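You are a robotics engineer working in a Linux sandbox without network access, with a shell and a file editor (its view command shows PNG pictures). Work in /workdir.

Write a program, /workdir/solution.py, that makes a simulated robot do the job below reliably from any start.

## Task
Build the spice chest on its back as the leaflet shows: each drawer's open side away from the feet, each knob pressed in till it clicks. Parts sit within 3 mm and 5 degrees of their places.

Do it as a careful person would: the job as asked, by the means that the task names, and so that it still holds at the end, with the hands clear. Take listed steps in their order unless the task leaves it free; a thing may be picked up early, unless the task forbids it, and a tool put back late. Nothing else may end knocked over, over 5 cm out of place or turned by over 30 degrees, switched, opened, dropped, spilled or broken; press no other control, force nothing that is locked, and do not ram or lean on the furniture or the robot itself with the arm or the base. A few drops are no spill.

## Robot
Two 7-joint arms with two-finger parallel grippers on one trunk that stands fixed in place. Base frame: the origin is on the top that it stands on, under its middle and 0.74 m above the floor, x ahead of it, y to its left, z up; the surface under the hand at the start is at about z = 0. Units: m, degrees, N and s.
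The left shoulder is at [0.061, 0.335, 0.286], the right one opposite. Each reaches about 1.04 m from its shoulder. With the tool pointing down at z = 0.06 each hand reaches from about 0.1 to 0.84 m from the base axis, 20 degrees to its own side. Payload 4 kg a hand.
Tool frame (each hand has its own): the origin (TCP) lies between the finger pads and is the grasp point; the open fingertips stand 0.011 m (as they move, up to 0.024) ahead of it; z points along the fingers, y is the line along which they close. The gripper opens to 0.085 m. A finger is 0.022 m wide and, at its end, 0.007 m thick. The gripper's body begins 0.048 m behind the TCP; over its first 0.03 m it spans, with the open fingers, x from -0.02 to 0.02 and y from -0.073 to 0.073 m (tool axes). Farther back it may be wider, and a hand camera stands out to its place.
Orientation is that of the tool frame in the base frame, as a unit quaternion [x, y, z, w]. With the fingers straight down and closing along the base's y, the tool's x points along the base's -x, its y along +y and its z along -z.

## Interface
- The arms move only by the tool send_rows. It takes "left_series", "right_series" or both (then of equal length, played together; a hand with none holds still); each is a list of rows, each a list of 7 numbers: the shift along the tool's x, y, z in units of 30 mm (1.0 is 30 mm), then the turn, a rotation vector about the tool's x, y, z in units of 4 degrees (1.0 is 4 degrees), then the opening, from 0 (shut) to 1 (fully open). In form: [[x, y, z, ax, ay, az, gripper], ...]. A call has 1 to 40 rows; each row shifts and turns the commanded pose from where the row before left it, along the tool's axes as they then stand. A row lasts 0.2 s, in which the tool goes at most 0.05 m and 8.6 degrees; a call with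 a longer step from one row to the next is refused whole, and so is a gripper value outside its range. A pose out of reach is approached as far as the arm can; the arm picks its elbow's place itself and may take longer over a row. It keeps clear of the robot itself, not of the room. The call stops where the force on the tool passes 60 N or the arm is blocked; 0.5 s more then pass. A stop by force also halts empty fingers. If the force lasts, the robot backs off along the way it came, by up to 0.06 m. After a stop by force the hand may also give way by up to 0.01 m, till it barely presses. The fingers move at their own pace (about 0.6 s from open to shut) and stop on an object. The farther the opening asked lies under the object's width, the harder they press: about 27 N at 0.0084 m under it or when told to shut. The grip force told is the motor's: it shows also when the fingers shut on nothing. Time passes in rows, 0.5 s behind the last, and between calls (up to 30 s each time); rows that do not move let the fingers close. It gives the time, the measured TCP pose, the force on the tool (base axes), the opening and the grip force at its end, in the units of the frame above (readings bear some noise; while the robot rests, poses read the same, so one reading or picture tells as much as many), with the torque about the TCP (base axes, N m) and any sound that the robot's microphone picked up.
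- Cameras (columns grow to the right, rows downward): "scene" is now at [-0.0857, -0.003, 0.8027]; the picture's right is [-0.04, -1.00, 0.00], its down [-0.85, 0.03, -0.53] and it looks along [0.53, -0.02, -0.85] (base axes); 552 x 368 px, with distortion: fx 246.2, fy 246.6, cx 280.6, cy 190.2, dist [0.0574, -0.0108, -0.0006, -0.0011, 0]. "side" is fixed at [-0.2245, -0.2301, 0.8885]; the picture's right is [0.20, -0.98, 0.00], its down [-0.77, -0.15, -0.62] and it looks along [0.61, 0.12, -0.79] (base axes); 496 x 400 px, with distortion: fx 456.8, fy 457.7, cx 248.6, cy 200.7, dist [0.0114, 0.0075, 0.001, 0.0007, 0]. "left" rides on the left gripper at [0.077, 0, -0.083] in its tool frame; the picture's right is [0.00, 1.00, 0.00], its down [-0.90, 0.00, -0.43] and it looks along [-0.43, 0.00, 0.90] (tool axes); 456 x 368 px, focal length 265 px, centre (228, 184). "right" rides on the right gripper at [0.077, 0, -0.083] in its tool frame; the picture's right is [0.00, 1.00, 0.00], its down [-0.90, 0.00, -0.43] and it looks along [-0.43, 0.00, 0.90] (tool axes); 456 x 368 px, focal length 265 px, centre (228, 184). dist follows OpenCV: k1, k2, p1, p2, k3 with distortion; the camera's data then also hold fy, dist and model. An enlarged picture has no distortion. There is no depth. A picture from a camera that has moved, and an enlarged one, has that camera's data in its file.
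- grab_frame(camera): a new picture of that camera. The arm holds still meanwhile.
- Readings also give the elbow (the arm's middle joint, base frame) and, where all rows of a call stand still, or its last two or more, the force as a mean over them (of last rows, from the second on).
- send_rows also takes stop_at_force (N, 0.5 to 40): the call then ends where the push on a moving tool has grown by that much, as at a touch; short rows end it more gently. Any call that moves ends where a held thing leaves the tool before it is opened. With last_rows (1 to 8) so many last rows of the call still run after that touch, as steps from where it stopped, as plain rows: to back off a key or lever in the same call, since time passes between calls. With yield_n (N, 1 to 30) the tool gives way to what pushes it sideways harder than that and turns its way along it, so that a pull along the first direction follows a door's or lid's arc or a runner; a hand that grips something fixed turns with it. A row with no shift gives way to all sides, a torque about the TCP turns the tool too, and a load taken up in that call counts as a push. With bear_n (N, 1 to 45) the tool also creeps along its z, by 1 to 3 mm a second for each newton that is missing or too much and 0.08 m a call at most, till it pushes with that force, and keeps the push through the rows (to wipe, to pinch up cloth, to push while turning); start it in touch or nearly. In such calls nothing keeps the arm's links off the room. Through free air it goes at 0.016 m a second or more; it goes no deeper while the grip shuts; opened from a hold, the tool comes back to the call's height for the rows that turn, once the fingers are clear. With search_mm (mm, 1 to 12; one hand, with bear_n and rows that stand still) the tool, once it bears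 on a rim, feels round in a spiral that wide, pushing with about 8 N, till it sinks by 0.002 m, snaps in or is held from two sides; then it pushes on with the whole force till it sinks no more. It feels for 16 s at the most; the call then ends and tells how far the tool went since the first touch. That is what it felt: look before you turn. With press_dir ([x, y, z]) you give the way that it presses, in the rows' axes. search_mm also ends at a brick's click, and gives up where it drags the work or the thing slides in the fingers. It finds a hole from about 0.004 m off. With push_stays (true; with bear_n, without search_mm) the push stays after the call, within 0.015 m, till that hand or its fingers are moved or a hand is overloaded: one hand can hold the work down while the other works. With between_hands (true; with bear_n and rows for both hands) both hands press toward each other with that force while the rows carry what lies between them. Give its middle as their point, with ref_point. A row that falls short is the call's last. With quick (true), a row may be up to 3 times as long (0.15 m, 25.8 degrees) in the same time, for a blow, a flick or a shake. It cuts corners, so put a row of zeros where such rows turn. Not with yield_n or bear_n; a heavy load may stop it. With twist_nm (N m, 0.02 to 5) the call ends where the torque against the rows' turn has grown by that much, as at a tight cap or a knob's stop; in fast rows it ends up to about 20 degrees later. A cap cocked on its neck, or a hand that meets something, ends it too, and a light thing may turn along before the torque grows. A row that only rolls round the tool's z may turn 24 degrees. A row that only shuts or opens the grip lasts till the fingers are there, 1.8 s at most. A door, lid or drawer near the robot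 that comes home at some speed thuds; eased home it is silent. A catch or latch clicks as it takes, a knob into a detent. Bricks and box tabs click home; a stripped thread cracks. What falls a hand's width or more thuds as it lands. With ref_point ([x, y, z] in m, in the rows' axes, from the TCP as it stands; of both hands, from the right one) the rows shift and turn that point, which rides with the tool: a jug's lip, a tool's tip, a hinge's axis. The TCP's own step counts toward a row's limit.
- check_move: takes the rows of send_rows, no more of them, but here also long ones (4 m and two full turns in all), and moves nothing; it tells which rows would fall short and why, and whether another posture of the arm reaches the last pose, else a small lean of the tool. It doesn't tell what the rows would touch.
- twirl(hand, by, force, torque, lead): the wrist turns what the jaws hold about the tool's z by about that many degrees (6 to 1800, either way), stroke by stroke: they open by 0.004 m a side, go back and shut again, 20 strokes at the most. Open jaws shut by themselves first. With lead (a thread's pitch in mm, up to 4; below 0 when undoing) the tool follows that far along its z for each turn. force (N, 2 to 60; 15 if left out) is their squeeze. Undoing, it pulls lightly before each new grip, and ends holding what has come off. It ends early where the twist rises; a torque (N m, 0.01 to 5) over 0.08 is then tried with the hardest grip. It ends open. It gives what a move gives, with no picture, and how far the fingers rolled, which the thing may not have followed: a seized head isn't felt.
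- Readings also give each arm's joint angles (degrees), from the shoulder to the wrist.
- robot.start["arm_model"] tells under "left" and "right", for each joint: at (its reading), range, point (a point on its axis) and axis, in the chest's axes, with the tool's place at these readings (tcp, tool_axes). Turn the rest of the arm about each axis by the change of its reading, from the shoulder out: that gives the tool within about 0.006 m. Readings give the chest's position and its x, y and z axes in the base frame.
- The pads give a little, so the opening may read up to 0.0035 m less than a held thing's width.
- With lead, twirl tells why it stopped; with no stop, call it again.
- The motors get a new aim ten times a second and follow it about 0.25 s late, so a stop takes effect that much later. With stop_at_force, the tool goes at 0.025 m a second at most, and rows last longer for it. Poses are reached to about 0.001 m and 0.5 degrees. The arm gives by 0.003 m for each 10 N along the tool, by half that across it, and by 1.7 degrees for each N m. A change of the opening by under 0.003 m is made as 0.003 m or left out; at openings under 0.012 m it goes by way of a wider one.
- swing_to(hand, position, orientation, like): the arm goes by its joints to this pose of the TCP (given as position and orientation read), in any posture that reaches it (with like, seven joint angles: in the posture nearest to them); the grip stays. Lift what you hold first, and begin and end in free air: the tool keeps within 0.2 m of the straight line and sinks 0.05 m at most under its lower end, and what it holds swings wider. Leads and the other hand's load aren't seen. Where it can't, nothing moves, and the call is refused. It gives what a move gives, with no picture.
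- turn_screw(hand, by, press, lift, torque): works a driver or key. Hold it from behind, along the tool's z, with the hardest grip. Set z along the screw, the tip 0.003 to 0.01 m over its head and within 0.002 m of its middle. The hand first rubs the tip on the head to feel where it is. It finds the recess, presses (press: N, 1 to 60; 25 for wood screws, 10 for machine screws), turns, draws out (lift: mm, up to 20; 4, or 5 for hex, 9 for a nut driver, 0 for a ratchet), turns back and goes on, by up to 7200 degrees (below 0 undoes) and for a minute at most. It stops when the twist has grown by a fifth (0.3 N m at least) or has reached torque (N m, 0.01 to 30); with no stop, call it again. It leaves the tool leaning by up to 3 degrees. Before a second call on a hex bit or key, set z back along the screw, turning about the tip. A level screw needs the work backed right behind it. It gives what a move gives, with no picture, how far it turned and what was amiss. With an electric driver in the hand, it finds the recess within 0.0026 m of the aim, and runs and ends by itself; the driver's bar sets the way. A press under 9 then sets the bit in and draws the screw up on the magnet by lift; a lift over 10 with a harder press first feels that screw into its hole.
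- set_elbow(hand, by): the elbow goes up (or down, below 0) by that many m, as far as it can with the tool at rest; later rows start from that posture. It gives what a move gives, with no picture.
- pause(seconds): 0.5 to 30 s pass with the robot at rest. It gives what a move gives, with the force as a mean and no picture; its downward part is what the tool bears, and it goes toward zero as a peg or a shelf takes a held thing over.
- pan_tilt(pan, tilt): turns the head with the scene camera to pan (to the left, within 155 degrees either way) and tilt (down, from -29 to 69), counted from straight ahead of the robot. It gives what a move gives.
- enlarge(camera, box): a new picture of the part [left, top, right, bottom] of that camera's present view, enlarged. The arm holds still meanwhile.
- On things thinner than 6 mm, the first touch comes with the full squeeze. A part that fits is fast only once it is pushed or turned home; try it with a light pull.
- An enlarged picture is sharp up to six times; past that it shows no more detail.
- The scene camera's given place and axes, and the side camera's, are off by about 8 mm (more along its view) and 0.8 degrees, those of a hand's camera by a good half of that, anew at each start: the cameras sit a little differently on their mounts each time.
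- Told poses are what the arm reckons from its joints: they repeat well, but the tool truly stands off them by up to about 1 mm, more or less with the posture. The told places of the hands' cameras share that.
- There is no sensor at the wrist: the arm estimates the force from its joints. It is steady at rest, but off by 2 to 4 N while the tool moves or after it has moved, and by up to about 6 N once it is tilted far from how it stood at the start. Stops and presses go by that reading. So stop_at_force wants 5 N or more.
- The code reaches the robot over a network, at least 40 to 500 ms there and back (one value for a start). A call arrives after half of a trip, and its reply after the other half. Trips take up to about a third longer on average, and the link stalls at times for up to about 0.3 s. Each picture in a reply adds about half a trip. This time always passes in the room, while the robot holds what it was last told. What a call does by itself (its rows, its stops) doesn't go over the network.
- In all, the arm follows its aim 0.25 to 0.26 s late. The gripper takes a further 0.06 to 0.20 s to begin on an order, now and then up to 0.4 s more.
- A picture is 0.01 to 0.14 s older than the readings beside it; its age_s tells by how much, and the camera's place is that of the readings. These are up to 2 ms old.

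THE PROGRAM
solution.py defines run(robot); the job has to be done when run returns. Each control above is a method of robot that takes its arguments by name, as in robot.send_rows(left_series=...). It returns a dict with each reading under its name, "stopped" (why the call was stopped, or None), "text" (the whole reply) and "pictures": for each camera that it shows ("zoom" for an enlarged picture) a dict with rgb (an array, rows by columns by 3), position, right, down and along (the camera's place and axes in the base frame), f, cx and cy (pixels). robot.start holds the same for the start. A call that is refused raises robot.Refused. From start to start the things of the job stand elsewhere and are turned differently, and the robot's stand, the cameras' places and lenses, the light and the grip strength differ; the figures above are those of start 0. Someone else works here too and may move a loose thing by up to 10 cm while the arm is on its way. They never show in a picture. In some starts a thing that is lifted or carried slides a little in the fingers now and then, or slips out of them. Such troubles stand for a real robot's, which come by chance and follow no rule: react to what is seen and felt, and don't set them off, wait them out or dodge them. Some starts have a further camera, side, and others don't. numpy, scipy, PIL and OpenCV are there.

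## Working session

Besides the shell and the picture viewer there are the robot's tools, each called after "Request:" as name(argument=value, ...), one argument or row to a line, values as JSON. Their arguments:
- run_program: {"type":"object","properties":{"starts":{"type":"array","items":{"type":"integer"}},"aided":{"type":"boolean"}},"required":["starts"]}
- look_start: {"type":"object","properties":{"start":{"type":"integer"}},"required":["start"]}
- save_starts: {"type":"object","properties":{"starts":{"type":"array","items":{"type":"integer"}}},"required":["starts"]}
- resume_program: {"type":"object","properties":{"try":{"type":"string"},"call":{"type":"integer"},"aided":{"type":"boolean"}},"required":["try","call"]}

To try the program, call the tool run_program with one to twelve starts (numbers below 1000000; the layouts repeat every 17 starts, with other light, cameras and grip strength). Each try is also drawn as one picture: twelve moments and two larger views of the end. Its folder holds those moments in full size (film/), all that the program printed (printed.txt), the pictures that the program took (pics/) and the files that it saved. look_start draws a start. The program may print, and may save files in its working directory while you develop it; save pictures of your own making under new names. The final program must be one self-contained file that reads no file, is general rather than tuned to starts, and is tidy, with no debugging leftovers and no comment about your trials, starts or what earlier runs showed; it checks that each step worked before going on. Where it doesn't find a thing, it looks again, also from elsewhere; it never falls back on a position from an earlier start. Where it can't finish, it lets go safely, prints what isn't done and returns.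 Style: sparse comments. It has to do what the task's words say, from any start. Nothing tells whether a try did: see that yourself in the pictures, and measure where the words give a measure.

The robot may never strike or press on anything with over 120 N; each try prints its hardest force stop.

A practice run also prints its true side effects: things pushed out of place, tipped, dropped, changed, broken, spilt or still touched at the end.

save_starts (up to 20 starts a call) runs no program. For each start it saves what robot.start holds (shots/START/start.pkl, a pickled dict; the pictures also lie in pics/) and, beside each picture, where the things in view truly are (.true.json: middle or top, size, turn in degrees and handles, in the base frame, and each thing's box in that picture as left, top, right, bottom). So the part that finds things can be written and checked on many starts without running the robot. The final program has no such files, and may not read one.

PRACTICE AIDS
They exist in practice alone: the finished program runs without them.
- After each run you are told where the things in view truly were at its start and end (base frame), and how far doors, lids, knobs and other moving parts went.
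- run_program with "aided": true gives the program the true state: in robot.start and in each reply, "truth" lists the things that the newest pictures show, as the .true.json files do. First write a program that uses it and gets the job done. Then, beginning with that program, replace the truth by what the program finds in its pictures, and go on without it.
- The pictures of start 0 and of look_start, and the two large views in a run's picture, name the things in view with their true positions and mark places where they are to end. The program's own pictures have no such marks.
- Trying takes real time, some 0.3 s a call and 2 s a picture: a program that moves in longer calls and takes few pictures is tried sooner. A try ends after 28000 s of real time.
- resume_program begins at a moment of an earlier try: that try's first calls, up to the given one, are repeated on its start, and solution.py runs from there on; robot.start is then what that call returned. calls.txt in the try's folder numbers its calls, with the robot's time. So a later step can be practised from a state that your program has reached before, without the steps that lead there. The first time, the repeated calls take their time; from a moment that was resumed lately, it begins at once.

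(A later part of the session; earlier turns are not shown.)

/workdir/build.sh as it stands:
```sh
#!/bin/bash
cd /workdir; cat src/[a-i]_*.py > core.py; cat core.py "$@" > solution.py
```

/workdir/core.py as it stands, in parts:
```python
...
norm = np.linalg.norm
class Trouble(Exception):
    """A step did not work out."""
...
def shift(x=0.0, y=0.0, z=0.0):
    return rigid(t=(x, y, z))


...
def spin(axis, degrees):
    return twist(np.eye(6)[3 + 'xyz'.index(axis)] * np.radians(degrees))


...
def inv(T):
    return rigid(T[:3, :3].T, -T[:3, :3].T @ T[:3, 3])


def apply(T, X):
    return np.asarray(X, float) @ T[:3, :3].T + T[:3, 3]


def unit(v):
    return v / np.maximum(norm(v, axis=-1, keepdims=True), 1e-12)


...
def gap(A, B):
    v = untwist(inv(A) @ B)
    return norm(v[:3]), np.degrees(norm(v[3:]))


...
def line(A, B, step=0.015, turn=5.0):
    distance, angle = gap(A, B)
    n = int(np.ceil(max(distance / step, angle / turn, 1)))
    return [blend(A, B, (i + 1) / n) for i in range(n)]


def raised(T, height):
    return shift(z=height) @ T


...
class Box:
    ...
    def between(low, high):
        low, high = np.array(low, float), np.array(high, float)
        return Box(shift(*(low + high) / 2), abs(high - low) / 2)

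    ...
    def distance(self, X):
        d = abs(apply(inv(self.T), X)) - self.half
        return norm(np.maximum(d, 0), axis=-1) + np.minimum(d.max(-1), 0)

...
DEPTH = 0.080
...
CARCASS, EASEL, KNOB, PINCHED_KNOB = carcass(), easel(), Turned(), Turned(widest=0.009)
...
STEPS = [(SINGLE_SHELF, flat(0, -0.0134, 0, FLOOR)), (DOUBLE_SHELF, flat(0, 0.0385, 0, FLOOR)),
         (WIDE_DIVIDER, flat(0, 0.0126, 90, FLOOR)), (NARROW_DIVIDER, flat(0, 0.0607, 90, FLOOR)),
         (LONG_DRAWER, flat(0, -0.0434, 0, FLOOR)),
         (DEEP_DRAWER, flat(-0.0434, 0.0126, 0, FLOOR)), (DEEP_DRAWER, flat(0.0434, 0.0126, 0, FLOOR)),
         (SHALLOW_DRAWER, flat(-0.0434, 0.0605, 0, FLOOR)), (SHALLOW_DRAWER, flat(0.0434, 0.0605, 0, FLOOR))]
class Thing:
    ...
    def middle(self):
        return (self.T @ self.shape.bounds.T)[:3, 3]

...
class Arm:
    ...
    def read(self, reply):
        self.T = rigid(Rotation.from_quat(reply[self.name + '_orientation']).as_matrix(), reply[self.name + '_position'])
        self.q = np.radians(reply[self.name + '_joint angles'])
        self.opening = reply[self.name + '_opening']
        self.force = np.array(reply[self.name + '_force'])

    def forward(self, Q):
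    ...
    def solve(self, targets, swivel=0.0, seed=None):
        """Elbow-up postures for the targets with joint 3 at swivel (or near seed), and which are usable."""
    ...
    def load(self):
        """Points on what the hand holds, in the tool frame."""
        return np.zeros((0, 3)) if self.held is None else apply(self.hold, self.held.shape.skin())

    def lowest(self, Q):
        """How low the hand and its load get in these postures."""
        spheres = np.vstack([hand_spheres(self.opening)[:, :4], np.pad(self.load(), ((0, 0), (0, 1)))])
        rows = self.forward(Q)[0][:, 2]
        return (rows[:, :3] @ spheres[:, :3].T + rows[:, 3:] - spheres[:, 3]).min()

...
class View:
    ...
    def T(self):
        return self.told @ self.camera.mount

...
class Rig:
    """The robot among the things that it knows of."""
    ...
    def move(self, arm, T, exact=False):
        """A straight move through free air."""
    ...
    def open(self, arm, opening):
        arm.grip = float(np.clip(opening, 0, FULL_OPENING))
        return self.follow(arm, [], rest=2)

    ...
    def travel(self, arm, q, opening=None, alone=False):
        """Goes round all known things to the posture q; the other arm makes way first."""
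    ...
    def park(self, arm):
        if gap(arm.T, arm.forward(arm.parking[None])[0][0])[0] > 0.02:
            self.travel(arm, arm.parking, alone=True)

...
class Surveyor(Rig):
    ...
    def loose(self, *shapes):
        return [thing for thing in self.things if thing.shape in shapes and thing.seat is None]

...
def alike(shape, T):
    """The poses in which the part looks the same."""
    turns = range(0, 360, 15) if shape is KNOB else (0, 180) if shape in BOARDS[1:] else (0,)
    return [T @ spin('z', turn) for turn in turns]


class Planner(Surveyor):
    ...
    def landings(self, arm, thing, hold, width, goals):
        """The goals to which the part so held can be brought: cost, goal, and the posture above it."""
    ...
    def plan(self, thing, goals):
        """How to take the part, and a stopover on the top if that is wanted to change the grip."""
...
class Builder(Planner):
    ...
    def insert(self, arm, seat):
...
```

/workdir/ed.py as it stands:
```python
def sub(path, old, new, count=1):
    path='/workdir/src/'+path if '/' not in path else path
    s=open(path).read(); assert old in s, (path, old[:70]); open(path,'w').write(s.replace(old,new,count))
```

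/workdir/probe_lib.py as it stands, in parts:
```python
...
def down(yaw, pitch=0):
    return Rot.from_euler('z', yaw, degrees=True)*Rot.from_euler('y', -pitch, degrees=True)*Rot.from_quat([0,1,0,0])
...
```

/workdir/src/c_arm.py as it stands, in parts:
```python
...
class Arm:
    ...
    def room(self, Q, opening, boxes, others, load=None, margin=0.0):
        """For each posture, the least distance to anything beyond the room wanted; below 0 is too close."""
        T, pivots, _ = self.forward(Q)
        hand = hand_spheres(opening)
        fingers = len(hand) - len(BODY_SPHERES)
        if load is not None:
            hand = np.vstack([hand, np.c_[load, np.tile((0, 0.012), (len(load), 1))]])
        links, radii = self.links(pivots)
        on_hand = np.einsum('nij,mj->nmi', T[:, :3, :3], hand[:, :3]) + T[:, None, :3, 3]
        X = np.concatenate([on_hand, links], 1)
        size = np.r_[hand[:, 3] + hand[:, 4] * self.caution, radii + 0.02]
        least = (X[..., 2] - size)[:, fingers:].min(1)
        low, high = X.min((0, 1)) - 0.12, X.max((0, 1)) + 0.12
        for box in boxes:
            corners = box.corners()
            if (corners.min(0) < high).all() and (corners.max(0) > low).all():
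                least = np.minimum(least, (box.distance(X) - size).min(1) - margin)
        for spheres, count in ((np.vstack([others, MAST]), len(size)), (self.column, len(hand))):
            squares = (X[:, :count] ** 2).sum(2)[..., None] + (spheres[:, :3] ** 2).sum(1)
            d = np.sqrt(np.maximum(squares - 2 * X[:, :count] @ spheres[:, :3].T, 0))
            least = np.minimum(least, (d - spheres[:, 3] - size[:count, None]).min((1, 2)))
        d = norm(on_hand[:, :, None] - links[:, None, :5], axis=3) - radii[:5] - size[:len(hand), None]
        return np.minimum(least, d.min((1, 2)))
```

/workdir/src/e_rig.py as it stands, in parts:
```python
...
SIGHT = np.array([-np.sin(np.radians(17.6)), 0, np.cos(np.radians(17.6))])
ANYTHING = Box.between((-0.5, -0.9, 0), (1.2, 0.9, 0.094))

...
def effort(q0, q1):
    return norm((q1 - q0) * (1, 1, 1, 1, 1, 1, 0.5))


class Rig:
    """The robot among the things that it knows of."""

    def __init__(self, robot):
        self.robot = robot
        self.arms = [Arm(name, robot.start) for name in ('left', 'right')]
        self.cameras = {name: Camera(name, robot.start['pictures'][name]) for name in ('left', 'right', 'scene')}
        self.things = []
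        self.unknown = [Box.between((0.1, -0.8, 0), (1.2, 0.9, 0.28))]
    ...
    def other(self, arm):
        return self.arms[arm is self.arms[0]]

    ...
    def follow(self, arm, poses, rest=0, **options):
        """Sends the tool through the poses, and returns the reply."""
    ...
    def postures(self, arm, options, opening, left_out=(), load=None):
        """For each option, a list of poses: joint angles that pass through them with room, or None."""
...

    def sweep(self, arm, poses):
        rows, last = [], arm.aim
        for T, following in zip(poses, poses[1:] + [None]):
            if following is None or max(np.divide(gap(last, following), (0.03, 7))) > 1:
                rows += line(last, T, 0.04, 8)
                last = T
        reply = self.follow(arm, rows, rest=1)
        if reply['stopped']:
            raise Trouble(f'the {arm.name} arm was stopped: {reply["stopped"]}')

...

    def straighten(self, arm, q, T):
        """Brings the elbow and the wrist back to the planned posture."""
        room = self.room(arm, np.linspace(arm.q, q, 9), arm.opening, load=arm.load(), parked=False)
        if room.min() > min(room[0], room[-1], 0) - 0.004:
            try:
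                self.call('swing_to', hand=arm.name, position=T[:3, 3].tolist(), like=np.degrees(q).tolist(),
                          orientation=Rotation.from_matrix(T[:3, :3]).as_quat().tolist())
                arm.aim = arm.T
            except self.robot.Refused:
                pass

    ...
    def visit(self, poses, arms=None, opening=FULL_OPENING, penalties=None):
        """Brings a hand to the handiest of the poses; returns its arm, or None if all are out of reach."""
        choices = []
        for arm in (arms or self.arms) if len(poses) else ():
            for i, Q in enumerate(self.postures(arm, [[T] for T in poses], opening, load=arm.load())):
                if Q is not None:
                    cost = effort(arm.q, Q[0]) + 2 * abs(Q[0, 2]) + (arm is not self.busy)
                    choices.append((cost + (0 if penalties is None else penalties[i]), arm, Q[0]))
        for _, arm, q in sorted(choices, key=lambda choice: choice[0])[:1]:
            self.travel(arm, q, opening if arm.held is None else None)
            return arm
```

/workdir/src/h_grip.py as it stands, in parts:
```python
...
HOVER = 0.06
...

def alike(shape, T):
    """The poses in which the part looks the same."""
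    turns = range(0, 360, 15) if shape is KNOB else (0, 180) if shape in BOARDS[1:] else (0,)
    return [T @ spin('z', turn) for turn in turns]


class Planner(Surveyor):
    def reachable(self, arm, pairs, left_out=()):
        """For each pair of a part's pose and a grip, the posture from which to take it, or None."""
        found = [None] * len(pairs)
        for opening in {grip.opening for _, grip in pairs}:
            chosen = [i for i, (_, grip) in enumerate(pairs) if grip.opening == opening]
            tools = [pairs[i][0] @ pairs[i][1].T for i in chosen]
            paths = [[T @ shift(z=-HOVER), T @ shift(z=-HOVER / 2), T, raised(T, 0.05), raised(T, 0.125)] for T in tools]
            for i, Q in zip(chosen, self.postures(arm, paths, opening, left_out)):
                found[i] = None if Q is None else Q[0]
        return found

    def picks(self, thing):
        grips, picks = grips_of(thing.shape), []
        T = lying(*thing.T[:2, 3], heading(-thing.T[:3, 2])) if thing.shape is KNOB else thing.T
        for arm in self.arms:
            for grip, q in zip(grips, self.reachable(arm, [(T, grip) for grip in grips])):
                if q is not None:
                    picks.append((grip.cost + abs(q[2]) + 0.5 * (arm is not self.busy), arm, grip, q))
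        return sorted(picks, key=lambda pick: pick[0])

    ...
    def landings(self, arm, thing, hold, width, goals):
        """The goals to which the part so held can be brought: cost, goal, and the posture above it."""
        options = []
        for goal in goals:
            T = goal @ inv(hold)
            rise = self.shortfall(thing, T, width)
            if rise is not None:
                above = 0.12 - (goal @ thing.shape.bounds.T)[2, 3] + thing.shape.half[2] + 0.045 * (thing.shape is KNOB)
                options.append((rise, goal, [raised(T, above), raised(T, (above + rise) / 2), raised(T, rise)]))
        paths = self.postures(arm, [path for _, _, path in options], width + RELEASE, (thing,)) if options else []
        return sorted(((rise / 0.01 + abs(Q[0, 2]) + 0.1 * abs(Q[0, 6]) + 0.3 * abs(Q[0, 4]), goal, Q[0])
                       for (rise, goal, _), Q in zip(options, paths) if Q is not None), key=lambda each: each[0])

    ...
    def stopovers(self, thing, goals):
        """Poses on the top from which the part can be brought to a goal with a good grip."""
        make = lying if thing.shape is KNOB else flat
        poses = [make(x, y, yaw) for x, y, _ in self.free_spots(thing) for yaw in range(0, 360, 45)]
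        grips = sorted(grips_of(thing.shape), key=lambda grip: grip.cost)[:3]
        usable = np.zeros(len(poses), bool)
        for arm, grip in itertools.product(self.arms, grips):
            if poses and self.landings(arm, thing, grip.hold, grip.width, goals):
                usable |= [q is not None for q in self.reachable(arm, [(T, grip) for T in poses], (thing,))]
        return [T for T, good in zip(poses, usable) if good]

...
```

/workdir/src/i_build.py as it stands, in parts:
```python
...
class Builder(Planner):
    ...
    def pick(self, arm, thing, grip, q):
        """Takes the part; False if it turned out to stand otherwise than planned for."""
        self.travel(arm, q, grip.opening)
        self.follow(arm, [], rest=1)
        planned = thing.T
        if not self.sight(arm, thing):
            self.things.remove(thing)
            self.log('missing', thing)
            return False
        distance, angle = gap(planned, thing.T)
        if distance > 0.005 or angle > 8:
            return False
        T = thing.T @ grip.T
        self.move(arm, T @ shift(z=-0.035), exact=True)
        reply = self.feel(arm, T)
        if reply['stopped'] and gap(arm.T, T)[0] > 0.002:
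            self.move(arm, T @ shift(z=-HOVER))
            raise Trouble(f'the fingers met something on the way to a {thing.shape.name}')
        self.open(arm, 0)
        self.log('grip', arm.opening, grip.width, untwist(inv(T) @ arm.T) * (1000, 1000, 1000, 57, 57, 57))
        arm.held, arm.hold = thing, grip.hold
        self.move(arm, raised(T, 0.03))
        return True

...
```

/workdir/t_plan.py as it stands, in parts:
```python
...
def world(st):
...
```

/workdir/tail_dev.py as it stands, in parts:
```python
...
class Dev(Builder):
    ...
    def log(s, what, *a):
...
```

View /tmp/m.png

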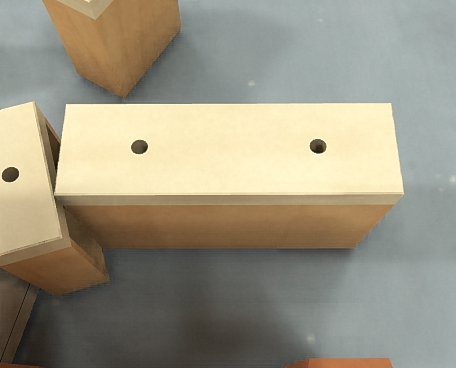

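Request:
run_program(
  starts=[2,0,9,4],
  aided=true,
)

```text
start 2: the program ran to its end; ended at 3 s after 2 calls; force stops 0; side effects: none; picture: runs/015_start2/film.png
truly, at the start (base frame, m): spice chest carcass middle [0.207, 0.16, 0.047], turned 7.0 degrees; single groove shelf middle [0.435, 0.497, 0.046], turned -82.0 degrees; double groove shelf middle [0.477, 0.502, 0.046], turned -82.0 degrees; wide divider middle [0.387, 0.536, 0.046], turned -82.0 degrees; narrow divider middle [0.399, 0.447, 0.046], turned -82.0 degrees; long drawer box middle [0.175, -0.058, 0.04], turned -104.0 degrees; deep drawer box middle [0.41, 0.113, 0.04], turned 93.0 degrees; deep drawer box middle [0.288, -0.04, 0.04], turned -69.0 degrees; shallow drawer box middle [0.438, -0.05, 0.04], turned 11.0 degrees; shallow drawer box middle [0.375, -0.21, 0.04], turned -78.0 degrees; turned walnut knob middle [0.157, 0.543, 0.008], turned 94.0 degrees; turned walnut knob middle [0.239, 0.361, 0.008], turned -5.0 degrees; turned walnut knob middle [0.385, 0.303, 0.008], turned -56.0 degrees; turned walnut knob middle [0.105, 0.511, 0.008], turned 74.0 degrees; turned walnut knob middle [0.122, 0.423, 0.008], turned -37.0 degrees; turned walnut knob middle [0.377, 0.357, 0.008], turned 131.0 degrees
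truly, at the end (base frame, m): spice chest carcass middle [0.207, 0.16, 0.047], turned 7.0 degrees; single groove shelf middle [0.435, 0.497, 0.046], turned -82.0 degrees; double groove shelf middle [0.477, 0.502, 0.046], turned -82.0 degrees; wide divider middle [0.387, 0.536, 0.046], turned -82.0 degrees; narrow divider middle [0.399, 0.447, 0.046], turned -82.0 degrees; long drawer box middle [0.175, -0.058, 0.04], turned -104.0 degrees; deep drawer box middle [0.41, 0.113, 0.04], turned 93.0 degrees; deep drawer box middle [0.288, -0.04, 0.04], turned -69.0 degrees; shallow drawer box middle [0.438, -0.05, 0.04], turned 11.0 degrees; shallow drawer box middle [0.375, -0.21, 0.04], turned -78.0 degrees; turned walnut knob middle [0.157, 0.543, 0.008], turned 94.0 degrees; turned walnut knob middle [0.239, 0.361, 0.008], turned -5.0 degrees; turned walnut knob middle [0.385, 0.303, 0.008], turned -56.0 degrees; turned walnut knob middle [0.105, 0.511, 0.008], turned 74.0 degrees; turned walnut knob middle [0.122, 0.423, 0.008], turned -37.0 degrees; turned walnut knob middle [0.377, 0.357, 0.008], turned 131.0 degrees
^^^^^^^^^^^^^^^^^^^^^^^^^^^^^^^^^^^^^^^^^^^^^^^^^^^^
  File "solution.py", line 848, in route
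    raise Trouble(f'no free way for the {arm.name} arm')
<run_path>.Trouble: no free way for the left arm

clock 3.2 calls 2 pictures 0

start 0: the program ran to its end; ended at 3 s after 2 calls; force stops 0; side effects: none; picture: runs/015_start0/film.png
truly, at the start (base frame, m): spice chest carcass middle [0.444, 0.035, 0.047], turned 84.0 degrees; single groove shelf middle [0.176, 0.049, 0.046], turned 5.0 degrees; double groove shelf middle [0.172, 0.091, 0.046], turned 5.0 degrees; wide divider middle [0.135, 0.003, 0.046], turned 5.0 degrees; narrow divider middle [0.225, 0.012, 0.046], turned 5.0 degrees; long drawer box middle [0.807, 0.195, 0.04], turned -110.0 degrees; deep drawer box middle [0.681, -0.026, 0.04], turned 61.0 degrees; deep drawer box middle [0.819, -0.051, 0.04], turned 167.0 degrees; shallow drawer box middle [0.641, 0.07, 0.04], turned -178.0 degrees; shallow drawer box middle [0.655, -0.161, 0.04], turned -10.0 degrees; turned walnut knob middle [0.327, -0.124, 0.008], turned -148.0 degrees; turned walnut knob middle [0.136, -0.179, 0.008], turned -98.0 degrees; turned walnut knob middle [0.404, -0.197, 0.008], turned -27.0 degrees; turned walnut knob middle [0.286, -0.066, 0.008], turned -134.0 degrees; turned walnut knob middle [0.222, 0.157, 0.008], turned -122.0 degrees; turned walnut knob middle [0.096, -0.159, 0.008], turned -6.0 degrees
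truly, at the end (base frame, m): spice chest carcass middle [0.444, 0.035, 0.047], turned 84.0 degrees; single groove shelf middle [0.176, 0.049, 0.046], turned 5.0 degrees; double groove shelf middle [0.172, 0.091, 0.046], turned 5.0 degrees; wide divider middle [0.135, 0.003, 0.046], turned 5.0 degrees; narrow divider middle [0.225, 0.012, 0.046], turned 5.0 degrees; long drawer box middle [0.807, 0.195, 0.04], turned -110.0 degrees; deep drawer box middle [0.681, -0.026, 0.04], turned 61.0 degrees; deep drawer box middle [0.819, -0.051, 0.04], turned 167.0 degrees; shallow drawer box middle [0.641, 0.07, 0.04], turned -178.0 degrees; shallow drawer box middle [0.655, -0.161, 0.04], turned -10.0 degrees; turned walnut knob middle [0.327, -0.124, 0.008], turned -148.0 degrees; turned walnut knob middle [0.136, -0.179, 0.008], turned -98.0 degrees; turned walnut knob middle [0.404, -0.197, 0.008], turned -27.0 degrees; turned walnut knob middle [0.286, -0.066, 0.008], turned -134.0 degrees; turned walnut knob middle [0.222, 0.157, 0.008], turned -122.0 degrees; turned walnut knob middle [0.096, -0.159, 0.008], turned -6.0 degrees
^^^^^^^^^^^^^^^^^^^^^^^^^^^^^^^^^^^^^^^^^^^^^^^^^^^^
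  File "solution.py", line 848, in route
    raise Trouble(f'no free way for the {arm.name} arm')
<run_path>.Trouble: no free way for the left arm

clock 2.7 calls 2 pictures 0

start 9: the program ran to its end; ended at 3 s after 2 calls; force stops 0; side effects: none; picture: runs/015_start9/film.png
truly, at the start (base frame, m): spice chest carcass middle [0.564, -0.091, 0.047], turned 93.0 degrees; single groove shelf middle [0.258, -0.028, 0.046], turned -1.0 degrees; double groove shelf middle [0.259, 0.014, 0.046], turned -1.0 degrees; wide divider middle [0.212, -0.069, 0.046], turned -1.0 degrees; narrow divider middle [0.302, -0.07, 0.046], turned -1.0 degrees; long drawer box middle [0.754, -0.159, 0.04], turned -94.0 degrees; deep drawer box middle [0.409, 0.097, 0.04], turned 177.0 degrees; deep drawer box middle [0.896, -0.094, 0.04], turned -35.0 degrees; shallow drawer box middle [0.747, 0.004, 0.04], turned 132.0 degrees; shallow drawer box middle [0.889, 0.082, 0.04], turned 102.0 degrees; turned walnut knob middle [0.36, -0.146, 0.008], turned -149.0 degrees; turned walnut knob middle [0.386, -0.26, 0.008], turned -53.0 degrees; turned walnut knob middle [0.373, -0.196, 0.008], turned -30.0 degrees; turned walnut knob middle [0.406, -0.238, 0.008], turned 86.0 degrees; turned walnut knob middle [0.381, 0.046, 0.008], turned 95.0 degrees; turned walnut knob middle [0.607, -0.252, 0.008], turned 121.0 degrees
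truly, at the end (base frame, m): spice chest carcass middle [0.564, -0.091, 0.047], turned 93.0 degrees; single groove shelf middle [0.258, -0.028, 0.046], turned -1.0 degrees; double groove shelf middle [0.259, 0.014, 0.046], turned -1.0 degrees; wide divider middle [0.212, -0.069, 0.046], turned -1.0 degrees; narrow divider middle [0.302, -0.07, 0.046], turned -1.0 degrees; long drawer box middle [0.754, -0.159, 0.04], turned -94.0 degrees; deep drawer box middle [0.409, 0.097, 0.04], turned 177.0 degrees; deep drawer box middle [0.896, -0.094, 0.04], turned -35.0 degrees; shallow drawer box middle [0.747, 0.004, 0.04], turned 132.0 degrees; shallow drawer box middle [0.889, 0.082, 0.04], turned 102.0 degrees; turned walnut knob middle [0.36, -0.146, 0.008], turned -149.0 degrees; turned walnut knob middle [0.386, -0.26, 0.008], turned -53.0 degrees; turned walnut knob middle [0.373, -0.196, 0.008], turned -30.0 degrees; turned walnut knob middle [0.406, -0.238, 0.008], turned 86.0 degrees; turned walnut knob middle [0.381, 0.046, 0.008], turned 95.0 degrees; turned walnut knob middle [0.607, -0.252, 0.008], turned 121.0 degrees
^^^^^^^^^^^^^^^^^^^^^^^^^^^^^^^^^^^^^^^^^^^^^^^^^^^^
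  File "solution.py", line 848, in route
    raise Trouble(f'no free way for the {arm.name} arm')
<run_path>.Trouble: no free way for the left arm

clock 3.0 calls 2 pictures 0

start 4: the program ran to its end; ended at 3 s after 2 calls; force stops 0; side effects: none; picture: runs/015_start4/film.png
truly, at the start (base frame, m): spice chest carcass middle [0.296, 0.23, 0.047], turned -90.0 degrees; single groove shelf middle [0.321, 0.496, 0.046], turned -92.0 degrees; double groove shelf middle [0.363, 0.494, 0.046], turned -92.0 degrees; wide divider middle [0.281, 0.542, 0.046], turned -92.0 degrees; narrow divider middle [0.277, 0.453, 0.046], turned -92.0 degrees; long drawer box middle [0.135, 0.012, 0.04], turned -72.0 degrees; deep drawer box middle [0.296, 0.003, 0.04], turned -23.0 degrees; deep drawer box middle [0.51, 0.034, 0.04], turned 14.0 degrees; shallow drawer box middle [0.444, 0.18, 0.04], turned -111.0 degrees; shallow drawer box middle [0.522, -0.121, 0.04], turned 31.0 degrees; turned walnut knob middle [0.187, 0.632, 0.008], turned -50.0 degrees; turned walnut knob middle [0.437, 0.445, 0.008], turned 98.0 degrees; turned walnut knob middle [0.176, 0.312, 0.008], turned -45.0 degrees; turned walnut knob middle [0.094, 0.397, 0.008], turned -158.0 degrees; turned walnut knob middle [0.124, 0.511, 0.008], turned 171.0 degrees; turned walnut knob middle [0.121, 0.593, 0.008], turned 121.0 degrees
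truly, at the end (base frame, m): spice chest carcass middle [0.296, 0.23, 0.047], turned -90.0 degrees; single groove shelf middle [0.321, 0.496, 0.046], turned -92.0 degrees; double groove shelf middle [0.363, 0.494, 0.046], turned -92.0 degrees; wide divider middle [0.281, 0.542, 0.046], turned -92.0 degrees; narrow divider middle [0.277, 0.453, 0.046], turned -92.0 degrees; long drawer box middle [0.135, 0.012, 0.04], turned -72.0 degrees; deep drawer box middle [0.296, 0.003, 0.04], turned -23.0 degrees; deep drawer box middle [0.51, 0.034, 0.04], turned 14.0 degrees; shallow drawer box middle [0.444, 0.18, 0.04], turned -111.0 degrees; shallow drawer box middle [0.522, -0.121, 0.04], turned 31.0 degrees; turned walnut knob middle [0.187, 0.632, 0.008], turned -50.0 degrees; turned walnut knob middle [0.437, 0.445, 0.008], turned 98.0 degrees; turned walnut knob middle [0.176, 0.312, 0.008], turned -45.0 degrees; turned walnut knob middle [0.094, 0.397, 0.008], turned -158.0 degrees; turned walnut knob middle [0.124, 0.511, 0.008], turned 171.0 degrees; turned walnut knob middle [0.121, 0.593, 0.008], turned 121.0 degrees
^^^^^^^^^^^^^^^^^^^^^^^^^^^^^^^^^^^^^^^^^^^^^^^^^^^^
  File "solution.py", line 848, in route
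    raise Trouble(f'no free way for the {arm.name} arm')
<run_path>.Trouble: no free way for the left arm

clock 2.8 calls 2 pictures 0
```

```bash
cd /workdir && python - <<'E'
from ed import sub
sub('c_arm.py','''                least = np.minimum(least, (box.distance(X) - size).min(1) - margin)''','''                least = np.minimum(least, (box.distance(X) - size - margin * (np.arange(len(size)) < len(hand))).min(1))''')
E
cat > t_route.py <<'E'
from t_plan import *
def go(s,m,th,goals):
    out=''
    for _ in range(3):
        try:
            (arm,g,q),stop=s.plan(th,goals)
            s.travel(arm,q,g.opening); T=th.T@g.T; s.move(arm,T); s.open(arm,g.width); arm.held,arm.hold=th,g.hold; s.move(arm,raised(T,.03))
            L=s.landings(arm,th,g.hold,g.width,goals if stop is None else [stop]); s.travel(arm,L[0][2]); s.move(arm,raised(L[0][1]@inv(g.hold),.002)); arm.held=None; th.T=L[0][1]; th.relaid=True
            s.move(arm,raised(arm.T,.06))
            out+=f"{arm.name[0]}{g.cost:.0f}{'' if arm.caution==1 else '!'}"
            if stop is None: return th.shape.name[:2]+':'+out
        except (Trouble,IndexError) as e:
            for a in s.arms: a.held=None
            return f"{th.shape.name[:2]}:{out}FAIL{th.middle[:2].round(3)}({e})"
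    return 'LOOP'
def test(st,shuffle=None):
    m,s=world(st); out=[]; t0=time.time()
    if shuffle: shuffle(s)
    s.unknown=[Box.between((0.1, -0.8, 0), (1.2, 0.9, 0.28))]
    for arm in s.arms: s.move(arm, raised(arm.T, max(0.36 - arm.T[2, 3], 0)))
    for arm in s.arms: s.park(arm)
    s.unknown=[]
    steps=STEPS+[(KNOB,seat@shift(x,0,DEPTH+.016)) for shape,seat in STEPS for x in shape.holes]
    for shape,seat in steps:
        if not s.loose(shape): continue
        th=min(s.loose(shape),key=lambda t:norm(t.middle-s.chest.middle)); out.append(go(s,m,th,alike(shape,s.chest.T@seat))); th.seat=seat; th.T=s.chest.T@seat
    print(st,*out,round(time.time()-t0),'s rows',m.rows,flush=True)
if __name__=='__main__':
    for st in map(int,sys.argv[1:]): test(st)
E
./build.sh tail_dev.py; export OPENBLAS_NUM_THREADS=1; (python t_route.py 0 1 2 3 4 5 6 7 8 & python t_route.py 9 10 11 12 13 14 15 16; wait) 2>&1 | cut -c1-250
```

```text
9 si:l0 do:l0 wi:l0 na:l0 lo:r1 de:r0 de:l3l0 sh:l1 sh:l5 kn:r4l0 kn:l0 kn:l6l0 kn:l1 kn:l4r0 kn:l1 20 s rows 1999
0 si:l0 do:l0 wi:l0 na:l0 lo:l6 de:r0 de:l2 sh:l0 sh:r0 kn:r5l0 kn:l4l0 kn:l1 kn:r4l0 kn:l4r0 kn:l4l0 24 s rows 2139
10 si:l0 do:l0 wi:l0 na:l0 lo:l0 de:r0 de:r0 sh:r0 sh:l0 kn:l5l0 kn:r8r0 kn:r5l0 kn:l0 kn:l1 kn:l0 25 s rows 1703
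1 si:l0 do:l0 wi:l0 na:l0 lo:l1 de:r0 de:r3r0 sh:r0 sh:r5 kn:r5r0 kn:r4l0 kn:r2 kn:r4l0 kn:l0 kn:r0 23 s rows 1922
11 si:l0 do:l0 wi:l0 na:l0 lo:r0 de:r0 de:r3 sh:r2 sh:l4 kn:l4r0 kn:r0 kn:r0 kn:l1 kn:l4r0 kn:l2 19 s rows 1863
2 si:l0 do:l1 wi:l1 na:l1 lo:l0 de:r0 de:r0 sh:r0 sh:r0 kn:r4l0 kn:l4r0 kn:l1 kn:l5l1 kn:r0 kn:l0 23 s rows 1715
12 si:l1 do:l1 wi:l1 na:l1 lo:r0 de:r0 de:r0 sh:r0 sh:r0 kn:FAIL[0.14  0.319](no free way for the right arm) kn:l0 kn:l4l0 kn:l4r0 kn:l0 kn:l0 24 s rows 1496
3 si:l1 do:l0 wi:l0 na:l0 lo:r0 de:r0 de:r0 sh:r0 sh:r0 kn:r6l0 kn:l2 kn:l4r0 kn:l0 kn:l0 kn:r0 21 s rows 1735
13 si:l0 do:l0 wi:l0 na:l0 lo:l0 de:l0 de:r0 sh:r0 sh:r0 kn:r5l0 kn:r5r0 kn:r4l0 kn:l2 kn:l0 kn:l0 23 s rows 1605
4 si:l0 do:l0 wi:l0 na:l0 lo:r0 de:r0 de:r0 sh:r0 sh:r0 kn:r6!l0 kn:l4r0 kn:FAIL[0.094 0.397](no free way for the left arm) kn:l0 kn:l0 kn:l0 22 s rows 1513
5 si:l0 do:l0 wi:l0 na:l0 lo:l0 de:l0 de:l0 sh:l0 sh:l0 kn:r4l0 kn:l1 kn:r0 kn:l0 kn:l0 kn:l0 16 s rows 1462
14 si:l0 do:l0 wi:l0 na:l0 lo:r0 de:r0 de:r0 sh:r0 sh:r0 kn:r4l0 kn:l6r0 kn:l4r0 kn:r2 kn:l0 kn:l4r0 25 s rows 1941
6 si:l0 do:l0 wi:r0 na:r0 lo:r2 de:l0 de:l0 sh:r0 sh:r0 kn:l0 kn:r0 kn:r4FAIL[ 0.429 -0.3  ](no free way for the left arm) kn:FAIL[0.093 0.203](no free way for the right arm) kn:r0 kn:r7r0 25 s rows 1610
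15 si:l0 do:l0 wi:l0 na:l0 lo:r0 de:r0 de:r0 sh:l0 sh:l0 kn:r4l0 kn:r4l0 kn:l0 kn:l1 kn:r0 18 s rows 1723
7 si:l0 do:l0 wi:l0 na:l0 lo:r0 de:r0 de:l0 sh:r0 sh:r0 kn:r4r0 kn:r4l0 kn:l0 kn:r4l0 kn:r0 kn:FAIL[0.133 0.302](no free way for the right arm) 21 s rows 1949
16 si:l0 do:l0 wi:l0 na:l0 lo:r0 de:r0 de:r0 sh:r0 sh:r0 kn:l5l0 kn:r4l0 kn:l4r0 kn:l0 kn:l2 kn:r1 22 s rows 1842
8 si:l0 do:l0 wi:r0 na:r0 lo:l0 de:l0 de:r0 sh:r0 sh:r0 kn:r6FAIL[0.159 0.12 ](no free way for the left arm) kn:l1 kn:l5l0 kn:l0 kn:r5r0 kn:r0 20 s rows 1672
```

```bash
cd /workdir && cat > /tmp/a.py <<'E'
import sys; sys.path.insert(0,'/workdir')
from t_route import *
import core
orig=Rig.route
def route(self,arm,q,opening,parked):
    try: return orig(self,arm,q,opening,parked)
    except Trouble:
        goal = arm.forward(q[None])[0][0]
        room = lambda Q, **more: self.room(arm, Q, opening, parked=parked, **more)
        print('FAIL',arm.name,'held',arm.held is not None,np.degrees(arm.q).round(),np.degrees(q).round(),arm.T[:3,3].round(2),goal[:3,3].round(2),(room(np.array([arm.q,q]))*1000).round(1))
        for height in (0.14,0.2,0.3,0.4,0.5):
            ends = [[T] + line(T, raised(T, max(height - T[2, 3], 0))) for T in (arm.T, goal)]
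            (up, up_ok), (down, down_ok) = (arm.solve(poses, seed=seed) for poses, seed in zip(ends, (arm.q, q)))
            share = np.linspace(0, 1, 60)[:, None]
            across = up[-1] * (1 - share) + down[-1] * share
            r=room(across,load=arm.load(),margin=.008)
            print('  ',height,up_ok.all(),down_ok.all(),round(room(up).min()*1000,1),round(room(down).min()*1000,1),round(r.min()*1000,1),r.argmin(),round(arm.lowest(across),3))
        raise
Rig.route=route
for st in map(int,sys.argv[1:]): test(st)
E
export OPENBLAS_NUM_THREADS=1; (python /tmp/a.py 12 4 7 >/tmp/o1 & python /tmp/a.py 6 8 > /tmp/o2; wait); cat /tmp/o1 /tmp/o2 | grep -v "si:" | cut -c1-200
```

```text
FAIL right held False [70. 30. -0. 96.  0. 54. 23.] [ 66.  79.   0.  14. -28. 101. -63.] [0.21 0.11 0.16] [0.19 0.32 0.08] [37.8 25.2]
   0.14 True False 37.8 25.2 24.7 27 0.115
   0.2 True False 37.8 25.2 49.9 59 0.169
   0.3 True False 37.8 25.2 53.9 59 0.254
   0.4 True False 37.8 25.2 62.9 59 0.329
   0.5 True False 37.8 25.2 93.4 59 0.39
FAIL left held True [ -52.   49.   27.  131.  -19.   55. -156.] [ 14.  25.   0. 104.   1.  81.   1.] [0.1  0.42 0.06] [0.32 0.27 0.2 ] [15.6 83.6]
   0.14 True True 15.6 83.6 -5.4 0 0.108
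   0.2 True True -1.4 83.6 -5.4 0 0.153
   0.3 True True -8.0 83.6 -6.5 0 0.254
   0.4 True True -7.8 83.6 -19.2 0 0.358
   0.5 True True -7.7 83.6 -15.2 0 0.46
FAIL right held True [ 65.  74.  -0.  37. -35.  89. 122.] [ 39.  48.   0.  65.   0. 105.   0.] [0.15 0.3  0.06] [ 0.38 -0.07  0.2 ] [14.3 73.8]
   0.14 True True 13.1 73.8 -3.5 0 0.104
   0.2 True True 6.3 73.8 -3.5 0 0.14
   0.3 False True 4.4 73.8 -2.0 0 0.238
   0.4 False True 4.2 73.8 17.4 0 0.321
   0.5 False False 4.2 73.8 57.4 0 0.387
FAIL left held False [-80.   4.   0.  90.   0.  85.   0.] [  80.   63.    0.   59.   47.   60. -105.] [0.12 0.67 0.37] [ 0.37 -0.3   0.07] [199.4   0.3]
   0.14 True True 199.4 -5.4 -48.3 44 0.115
   0.2 True True 199.4 -5.3 -39.9 45 0.175
   0.3 True True 199.4 -5.3 -2.6 59 0.275
   0.4 True True 196.7 -5.2 -0.4 59 0.375
   0.5 True False 178.4 -5.2 8.5 59 0.444
FAIL right held True [ 87.  45.   0.  88.  -0.  47. -43.] [  5.  15.   0. 111.   0.  54.  -5.] [0.09 0.2  0.06] [ 0.42 -0.3   0.2 ] [  2.8 103.6]
   0.14 True True 2.5 103.6 2.5 0 0.109
   0.2 True True -5.3 103.6 -5.3 0 0.169
   0.3 True True -5.3 103.6 2.5 0 0.269
   0.4 True True -5.2 103.6 7.6 0 0.369
   0.5 False True -5.1 103.6 13.2 0 0.464
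FAIL left held False [-80.   4.   0.  90.  -0.  85.   0.] [ 162.   57.   35.  133.   17.   37. -148.] [0.12 0.67 0.37] [0.09 0.12 0.06] [199.6   4. ]
   0.14 True True 199.6 3.5 -105.2 51 0.107
   0.2 True True 199.6 3.5 -95.2 51 0.163
   0.3 True True 199.6 3.5 -88.4 52 0.251
   0.4 True True 196.9 3.5 -81.6 52 0.336
   0.5 True True 178.5 3.5 -74.0 52 0.445
```

```bash
cd /workdir && python - <<'E'
from ed import sub
s=open('src/e_rig.py').read()
a=s.index('    def route(self'); b=s.index('    def sweep')
s=s[:a]+'''    def exits(self, arm, q, room):
        """Straight, free ways up from the posture q, each as its postures and their heights; the plumb one first."""
        T = arm.forward(q[None])[0][0]
        least, exits = min(room(q[None])[0], 0) - 0.001, []
        for way in [(0, 0, 1), -T[:3, 2]] + [apply(spin('z', yaw), (0.4, 0, 1)) for yaw in range(0, 360, 60)]:
            shifts = np.arange(0, 0.5, 0.0125)[:, None] * unit(np.array(way, float))
            Q, free = arm.solve([shift(*each) @ T for each in shifts], seed=q)
            count = max(np.argmin(np.r_[free & (room(Q) > least), False]), 1)
            exits.append((Q[:count], T[2, 3] + shifts[:count, 2]))
            if exits[-1][1][-1] > 0.45:
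                break
        return exits

    def route(self, arm, q, opening):
        """The lowest way to the posture q: up, across by the joints, and down; as postures."""
        room = lambda Q, margin=0.0: self.room(arm, Q, opening, load=arm.load(), parked=False, margin=margin)
        ends = [self.exits(arm, each, room) for each in (arm.q, q)]
        least = min(room(np.array([arm.q, q])).min(), 0) - 0.001
        lower, upper = sorted(exits[0][1][0] for exits in ends)
        heights = np.r_[lower, np.arange(lower + 0.03, upper, 0.04), np.arange(upper, max(upper, 0.45) + 0.06, 0.025)]
        tries = list(itertools.product((0.025, 0.008), np.outer((0, 0.25, 0.5), (0, -1, 0, 0.3, 0, 0.7, 0)), heights))
        bows = np.random.default_rng(0).normal(size=(60, 7)) * (0.6, 0.3, 0, 0.4, 0.2, 0.3, 0.4)
        for margin, bow, height in tries + list(itertools.product([0.015], bows, (0.2, 0.3, 0.42))):
            best = [max(exits, key=lambda each: min(each[1][-1], height)) for exits in ends]
            up, down = (Q[:np.searchsorted(levels, height - 1e-6) + 1] for Q, levels in best)
            share = np.linspace(0, 1, int((abs(down[-1] - up[-1]) + 2 * abs(bow)).max() / 0.03) + 2)[:, None]
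            across = up[-1] * (1 - share) + down[-1] * share + np.sin(np.pi * share) * bow
            bent = across[:, [3, 5]] > np.minimum(across[[0, -1]].min(0)[[3, 5]], 0.25) - 0.01
            if bent.all() and arm.lowest(across) > TALLEST + 0.012 and room(across, margin).min() > least:
                return np.vstack([up[1:], across]), down[::-1]
        raise Trouble(f'no free way for the {arm.name} arm')

'''+s[b:]
a=s.index('    def sweep'); b=s.index('    def straighten')
s=s[:a]+'''    def sweep(self, arm, Q):
        poses = list(arm.forward(Q)[0])
        rows, last = [], arm.aim
        for T, following in zip(poses, poses[1:] + [None]):
            if following is None or max(np.divide(gap(last, following), (0.03, 7))) > 1:
                rows += line(last, T, 0.04, 8)
                last = T
        reply = self.follow(arm, rows, rest=1)
        if reply['stopped']:
            raise Trouble(f'the {arm.name} arm was stopped: {reply["stopped"]}')
        return gap(arm.T, last)[0]

    def travel(self, arm, q, opening=None, alone=False):
        """Goes round all known things to the posture q; the other arm makes way first."""
        if not alone:
            self.park(self.other(arm))
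            self.busy = arm
        if opening is not None:
            arm.grip = opening
        for _ in range(3):
            across, down = self.route(arm, q, arm.opening if opening is None else opening)
            if self.sweep(arm, across) < 0.01:
                if abs(arm.q - down[0]).max() > np.radians(18):
                    self.straighten(arm, down[0])
                if len(down) == 1 or self.sweep(arm, down) < 0.005:
                    return
        raise Trouble(f'the {arm.name} arm fell short')

'''+s[b:]
s=s.replace('''    def straighten(self, arm, q, T):
        """Brings the elbow and the wrist back to the planned posture."""
''','''    def straighten(self, arm, q):
        """Brings the elbow and the wrist back to the planned posture."""
        T = arm.forward(q[None])[0][0]
''')
s=s.replace("ANYTHING = Box.between((-0.5, -0.9, 0), (1.2, 0.9, 0.094))","TALLEST = 0.094\nANYTHING = Box.between((-0.5, -0.9, 0), (1.2, 0.9, TALLEST))")
open('src/e_rig.py','w').write(s)
sub('h_grip.py','''            paths = [[T @ shift(z=-HOVER), T @ shift(z=-HOVER / 2), T, raised(T, 0.05), raised(T, 0.125)] for T in tools]
''','''            paths = [[T @ shift(z=-HOVER), T @ shift(z=-HOVER / 2), T, raised(T, lift / 2), raised(T, lift)] for T in tools]
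''')
sub('h_grip.py','''    def reachable(self, arm, pairs, left_out=()):
        """For each pair of a part's pose and a grip, the posture from which to take it, or None."""
        found = [None] * len(pairs)
''','''    def reachable(self, arm, thing, pairs, left_out=()):
        """For each pair of a pose of the part and a grip, the posture from which to take it, or None."""
        found, lift = [None] * len(pairs), lift_of(thing.shape)
''')
sub('h_grip.py','''def alike(shape, T):''','''def lift_of(shape):
    return 0.045 if shape is KNOB else 0.115


def alike(shape, T):''')
sub('h_grip.py','self.reachable(arm, [(T, grip) for grip in grips])','self.reachable(arm, thing, [(T, grip) for grip in grips])')
sub('h_grip.py','''                usable |= [q is not None for q in self.reachable(arm, [(T, grip) for T in poses], (thing,))]''','''                postures = self.reachable(arm, thing, [(T, grip) for T in poses], (thing,))
                usable |= [q is not None and abs(q[2]) < 0.1 and abs(q[0]) < 2 for q in postures]''')
sub('i_build.py','self.move(arm, raised(T, 0.03))','self.move(arm, raised(T, lift_of(thing.shape)))')
sub('/workdir/t_route.py','raised(T,.03)','raised(T,lift_of(th.shape))')
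E
./build.sh tail_dev.py; export OPENBLAS_NUM_THREADS=1; (python t_route.py 0 1 2 3 4 5 6 7 8 & python t_route.py 9 10 11 12 13 14 15 16; wait) 2>&1 | cut -c1-250
```

```text
9 si:l0 do:l0 wi:l0 na:l0 lo:r1 de:r0 de:l3l0 sh:l1 sh:l5 kn:r4l0 kn:l0 kn:l6l0 kn:l1 kn:l4l0 kn:l1 27 s rows 1854
0 si:l0 do:l0 wi:l0 na:l0 lo:l6 de:r0 de:l2 sh:l0 sh:r0 kn:r5l0 kn:l4l0 kn:l1 kn:r4l0 kn:l4r0 kn:l4l0 30 s rows 2202
1 si:l0 do:l0 wi:l0 na:l0 lo:l1 de:r0 de:r3r0 sh:r0 sh:r5 kn:r5FAIL[0.276 0.246](no free way for the right arm) kn:FAIL[ 0.305 -0.065](no free way for the right arm) kn:FAIL[ 0.32  -0.153](no free way for the right arm) kn:FAIL[ 0.362 -0.19 ](no free
10 si:l0 do:l0 wi:l0 na:l0 lo:l0 de:r0 de:r0 sh:r0 sh:l0 kn:l5l0 kn:r8r0 kn:r5l0 kn:l0 kn:l1 kn:l0 27 s rows 1733
11 si:l0 do:l0 wi:l0 na:l0 lo:r0 de:r0 de:r3 sh:r2 sh:l4 kn:l4r0 kn:r0 kn:r0 kn:l1 kn:l4r0 kn:l2 23 s rows 1866
2 si:l0 do:l1 wi:l1 na:l1 lo:l0 de:r0 de:r0 sh:r0 sh:r0 kn:r4l0 kn:l4r0 kn:l1 kn:l5l1 kn:r0 kn:l0 26 s rows 1785
3 si:l1 do:l0 wi:l0 na:l0 lo:r0 de:r0 de:r0 sh:r0 sh:r0 kn:r6l0 kn:l2 kn:l4r0 kn:l0 kn:l0 kn:r0 24 s rows 1739
12 si:l1 do:l1 wi:l1 na:l1 lo:r0 de:r0 de:r0 sh:r0 sh:r0 kn:r5l0 kn:l0 kn:l4l0 kn:l4r0 kn:l0 kn:l0 26 s rows 1777
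4 si:l0 do:l0 wi:l0 na:l0 lo:r0 de:r0 de:r0 sh:r0 sh:r0 kn:r6!l0 kn:l4r0 kn:l0 kn:l0 kn:l0 kn:l0 25 s rows 1630
13 si:l0 do:l0 wi:l0 na:l0 lo:l0 de:l0 de:r0 sh:r0 sh:r0 kn:r5r0 kn:r5r0 kn:r4l0 kn:l2 kn:l0 kn:l0 26 s rows 1494
5 si:l0 do:l0 wi:l0 na:l0 lo:l0 de:l0 de:l0 sh:l0 sh:l0 kn:r4l0 kn:l1 kn:r0 kn:l0 kn:l0 kn:l0 18 s rows 1475
14 si:l0 do:l0 wi:l0 na:l0 lo:r0 de:r0 de:r0 sh:r0 sh:r0 kn:r4l0 kn:l6l0 kn:l4r0 kn:r2 kn:l0 kn:l4r0 30 s rows 1802
6 si:l0 do:l0 wi:r0 na:r0 lo:r2 de:l0 de:l0 sh:r0 sh:r0 kn:l0 kn:r0 kn:r4l0 kn:r4l0 kn:l0 kn:r7r0 29 s rows 2143
15 si:l0 do:l0 wi:l0 na:l0 lo:r0 de:r0 de:r0 sh:l0 sh:l0 kn:r4l0 kn:r4l0 kn:l0 kn:l1 kn:r0 22 s rows 1751
7 si:l0 do:l0 wi:l0 na:l0 lo:r0 de:r0 de:l0 sh:r0 sh:r0 kn:r4l0 kn:l4l0 kn:l0 kn:r4l0 kn:r0 kn:r0 24 s rows 1982
16 si:l0 do:l0 wi:l0 na:l0 lo:r0 de:r0 de:r0 sh:r0 sh:r0 kn:l5l0 kn:r4l0 kn:l4r0 kn:l0 kn:l2 kn:r1 28 s rows 1894
8 si:l0 do:l0 wi:r0 na:r0 lo:l0 de:l0 de:r0 sh:r0 sh:r0 kn:r6r0 kn:r1 kn:l5l0 kn:l0 kn:r5r0 kn:r0 25 s rows 1738
```

```bash
cd /workdir && cat > /tmp/a.py <<'E'
import sys; sys.path.insert(0,'/workdir')
from t_route import *
orig=Rig.route
def route(self,arm,q,opening):
    try: return orig(self,arm,q,opening)
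    except Trouble:
        room = lambda Q, margin=0.0: self.room(arm, Q, opening, load=arm.load(), parked=False, margin=margin)
        print('FAIL',arm.name,'held',arm.held is not None,np.degrees(arm.q).round(),np.degrees(q).round(),arm.T[:3,3].round(2),(room(np.array([arm.q,q]))*1000).round(1),opening,arm.opening)
        for each in (arm.q,q): print([round(l[-1],2) for _,l in self.exits(arm,each,room)])
        sys.exit()
Rig.route=route
for st in map(int,sys.argv[1:]): test(st)
E
OPENBLAS_NUM_THREADS=1 python /tmp/a.py 1
```

```text
FAIL right held True [  92.   44.   15.  111.  114.   15. -150.] [ 26.  53.   0.  54. -17. 107. -26.] [0.26 0.23 0.07] [-8.6 67. ] 0.02 0.02
[np.float64(0.07), np.float64(0.07), np.float64(0.07), np.float64(0.07), np.float64(0.07), np.float64(0.07), np.float64(0.07), np.float64(0.07)]
[np.float64(0.4), np.float64(0.28), np.float64(0.32), np.float64(0.32), np.float64(0.4), np.float64(0.57)]
```

```bash
cd /workdir && python - <<'E'
from ed import sub
sub('e_rig.py','''class Rig:''','''def strain(q):
    """How awkward a posture is: a swivelled elbow, a straight or much turned wrist, a stretched arm."""
    return abs(q[2]) + max(abs(q[4]) - 0.8, 0) + 4 * max(0.55 - q[5], 0) + 2 * max(0.5 - q[3], 0) + max(abs(q[0]) - 2, 0)


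class Rig:''')
sub('e_rig.py','cost = effort(arm.q, Q[0]) + 2 * abs(Q[0, 2]) +','cost = effort(arm.q, Q[0]) + 2 * strain(Q[0]) +')
sub('e_rig.py','''                return np.vstack([up[1:], across]), down[::-1]
        raise Trouble(f'no free way for the {arm.name} arm')
''','''                return np.vstack([up[1:], across]), down[::-1]
        return None, None
''')
sub('e_rig.py','''            if self.sweep(arm, across) < 0.01:
''','''            if across is None and arm.T[2, 3] < 0.2:
                self.move(arm, raised(arm.T, 0.06))
            elif across is not None and self.sweep(arm, across) < 0.01:
''')
sub('e_rig.py','''                    return
        raise Trouble(f'the {arm.name} arm fell short')

    def straighten''','''                    return
        raise Trouble(f'the {arm.name} arm finds no way')

    def straighten''')
sub('h_grip.py','grip.cost + abs(q[2]) + 0.5','grip.cost + strain(q) + 0.5')
sub('h_grip.py','q is not None and abs(q[2]) < 0.1 and abs(q[0]) < 2 for q in postures','q is not None and strain(q) < 0.3 for q in postures')
sub('h_grip.py','rise / 0.01 + abs(Q[0, 2]) + 0.1','rise / 0.01 + strain(Q[0]) + 0.1')
E
./build.sh tail_dev.py; export OPENBLAS_NUM_THREADS=1; (python t_route.py 0 1 2 3 4 5 6 7 8 & python t_route.py 9 10 11 12 13 14 15 16; wait) 2>&1 | cut -c1-250 | grep -c -v FAIL; python t_route.py 1
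```

```text
17
1 si:l0 do:l0 wi:l0 na:l0 lo:l1 de:r0 de:r3r0 sh:r0 sh:l5 kn:r5r0 kn:r4l0 kn:r0 kn:r4l0 kn:r0 kn:r0 28 s rows 2110
```

```bash
cd /workdir && ./build.sh tail_dev.py && python -c "import ast;ast.parse(open('solution.py').read())"; cat > lg.sh <<'E'
#!/bin/bash
# lg.sh folder [pattern]: condensed log
grep -v "^ *[~^]" /workdir/runs/$1/log.txt | sed 's/stopped in row/row/; s/: the force on the tool changed.*//; s/turned walnut//' | grep -E "${2:-.}" | cut -c1-${3:-150}
E
chmod +x lg.sh
```

```text
(no output)
```

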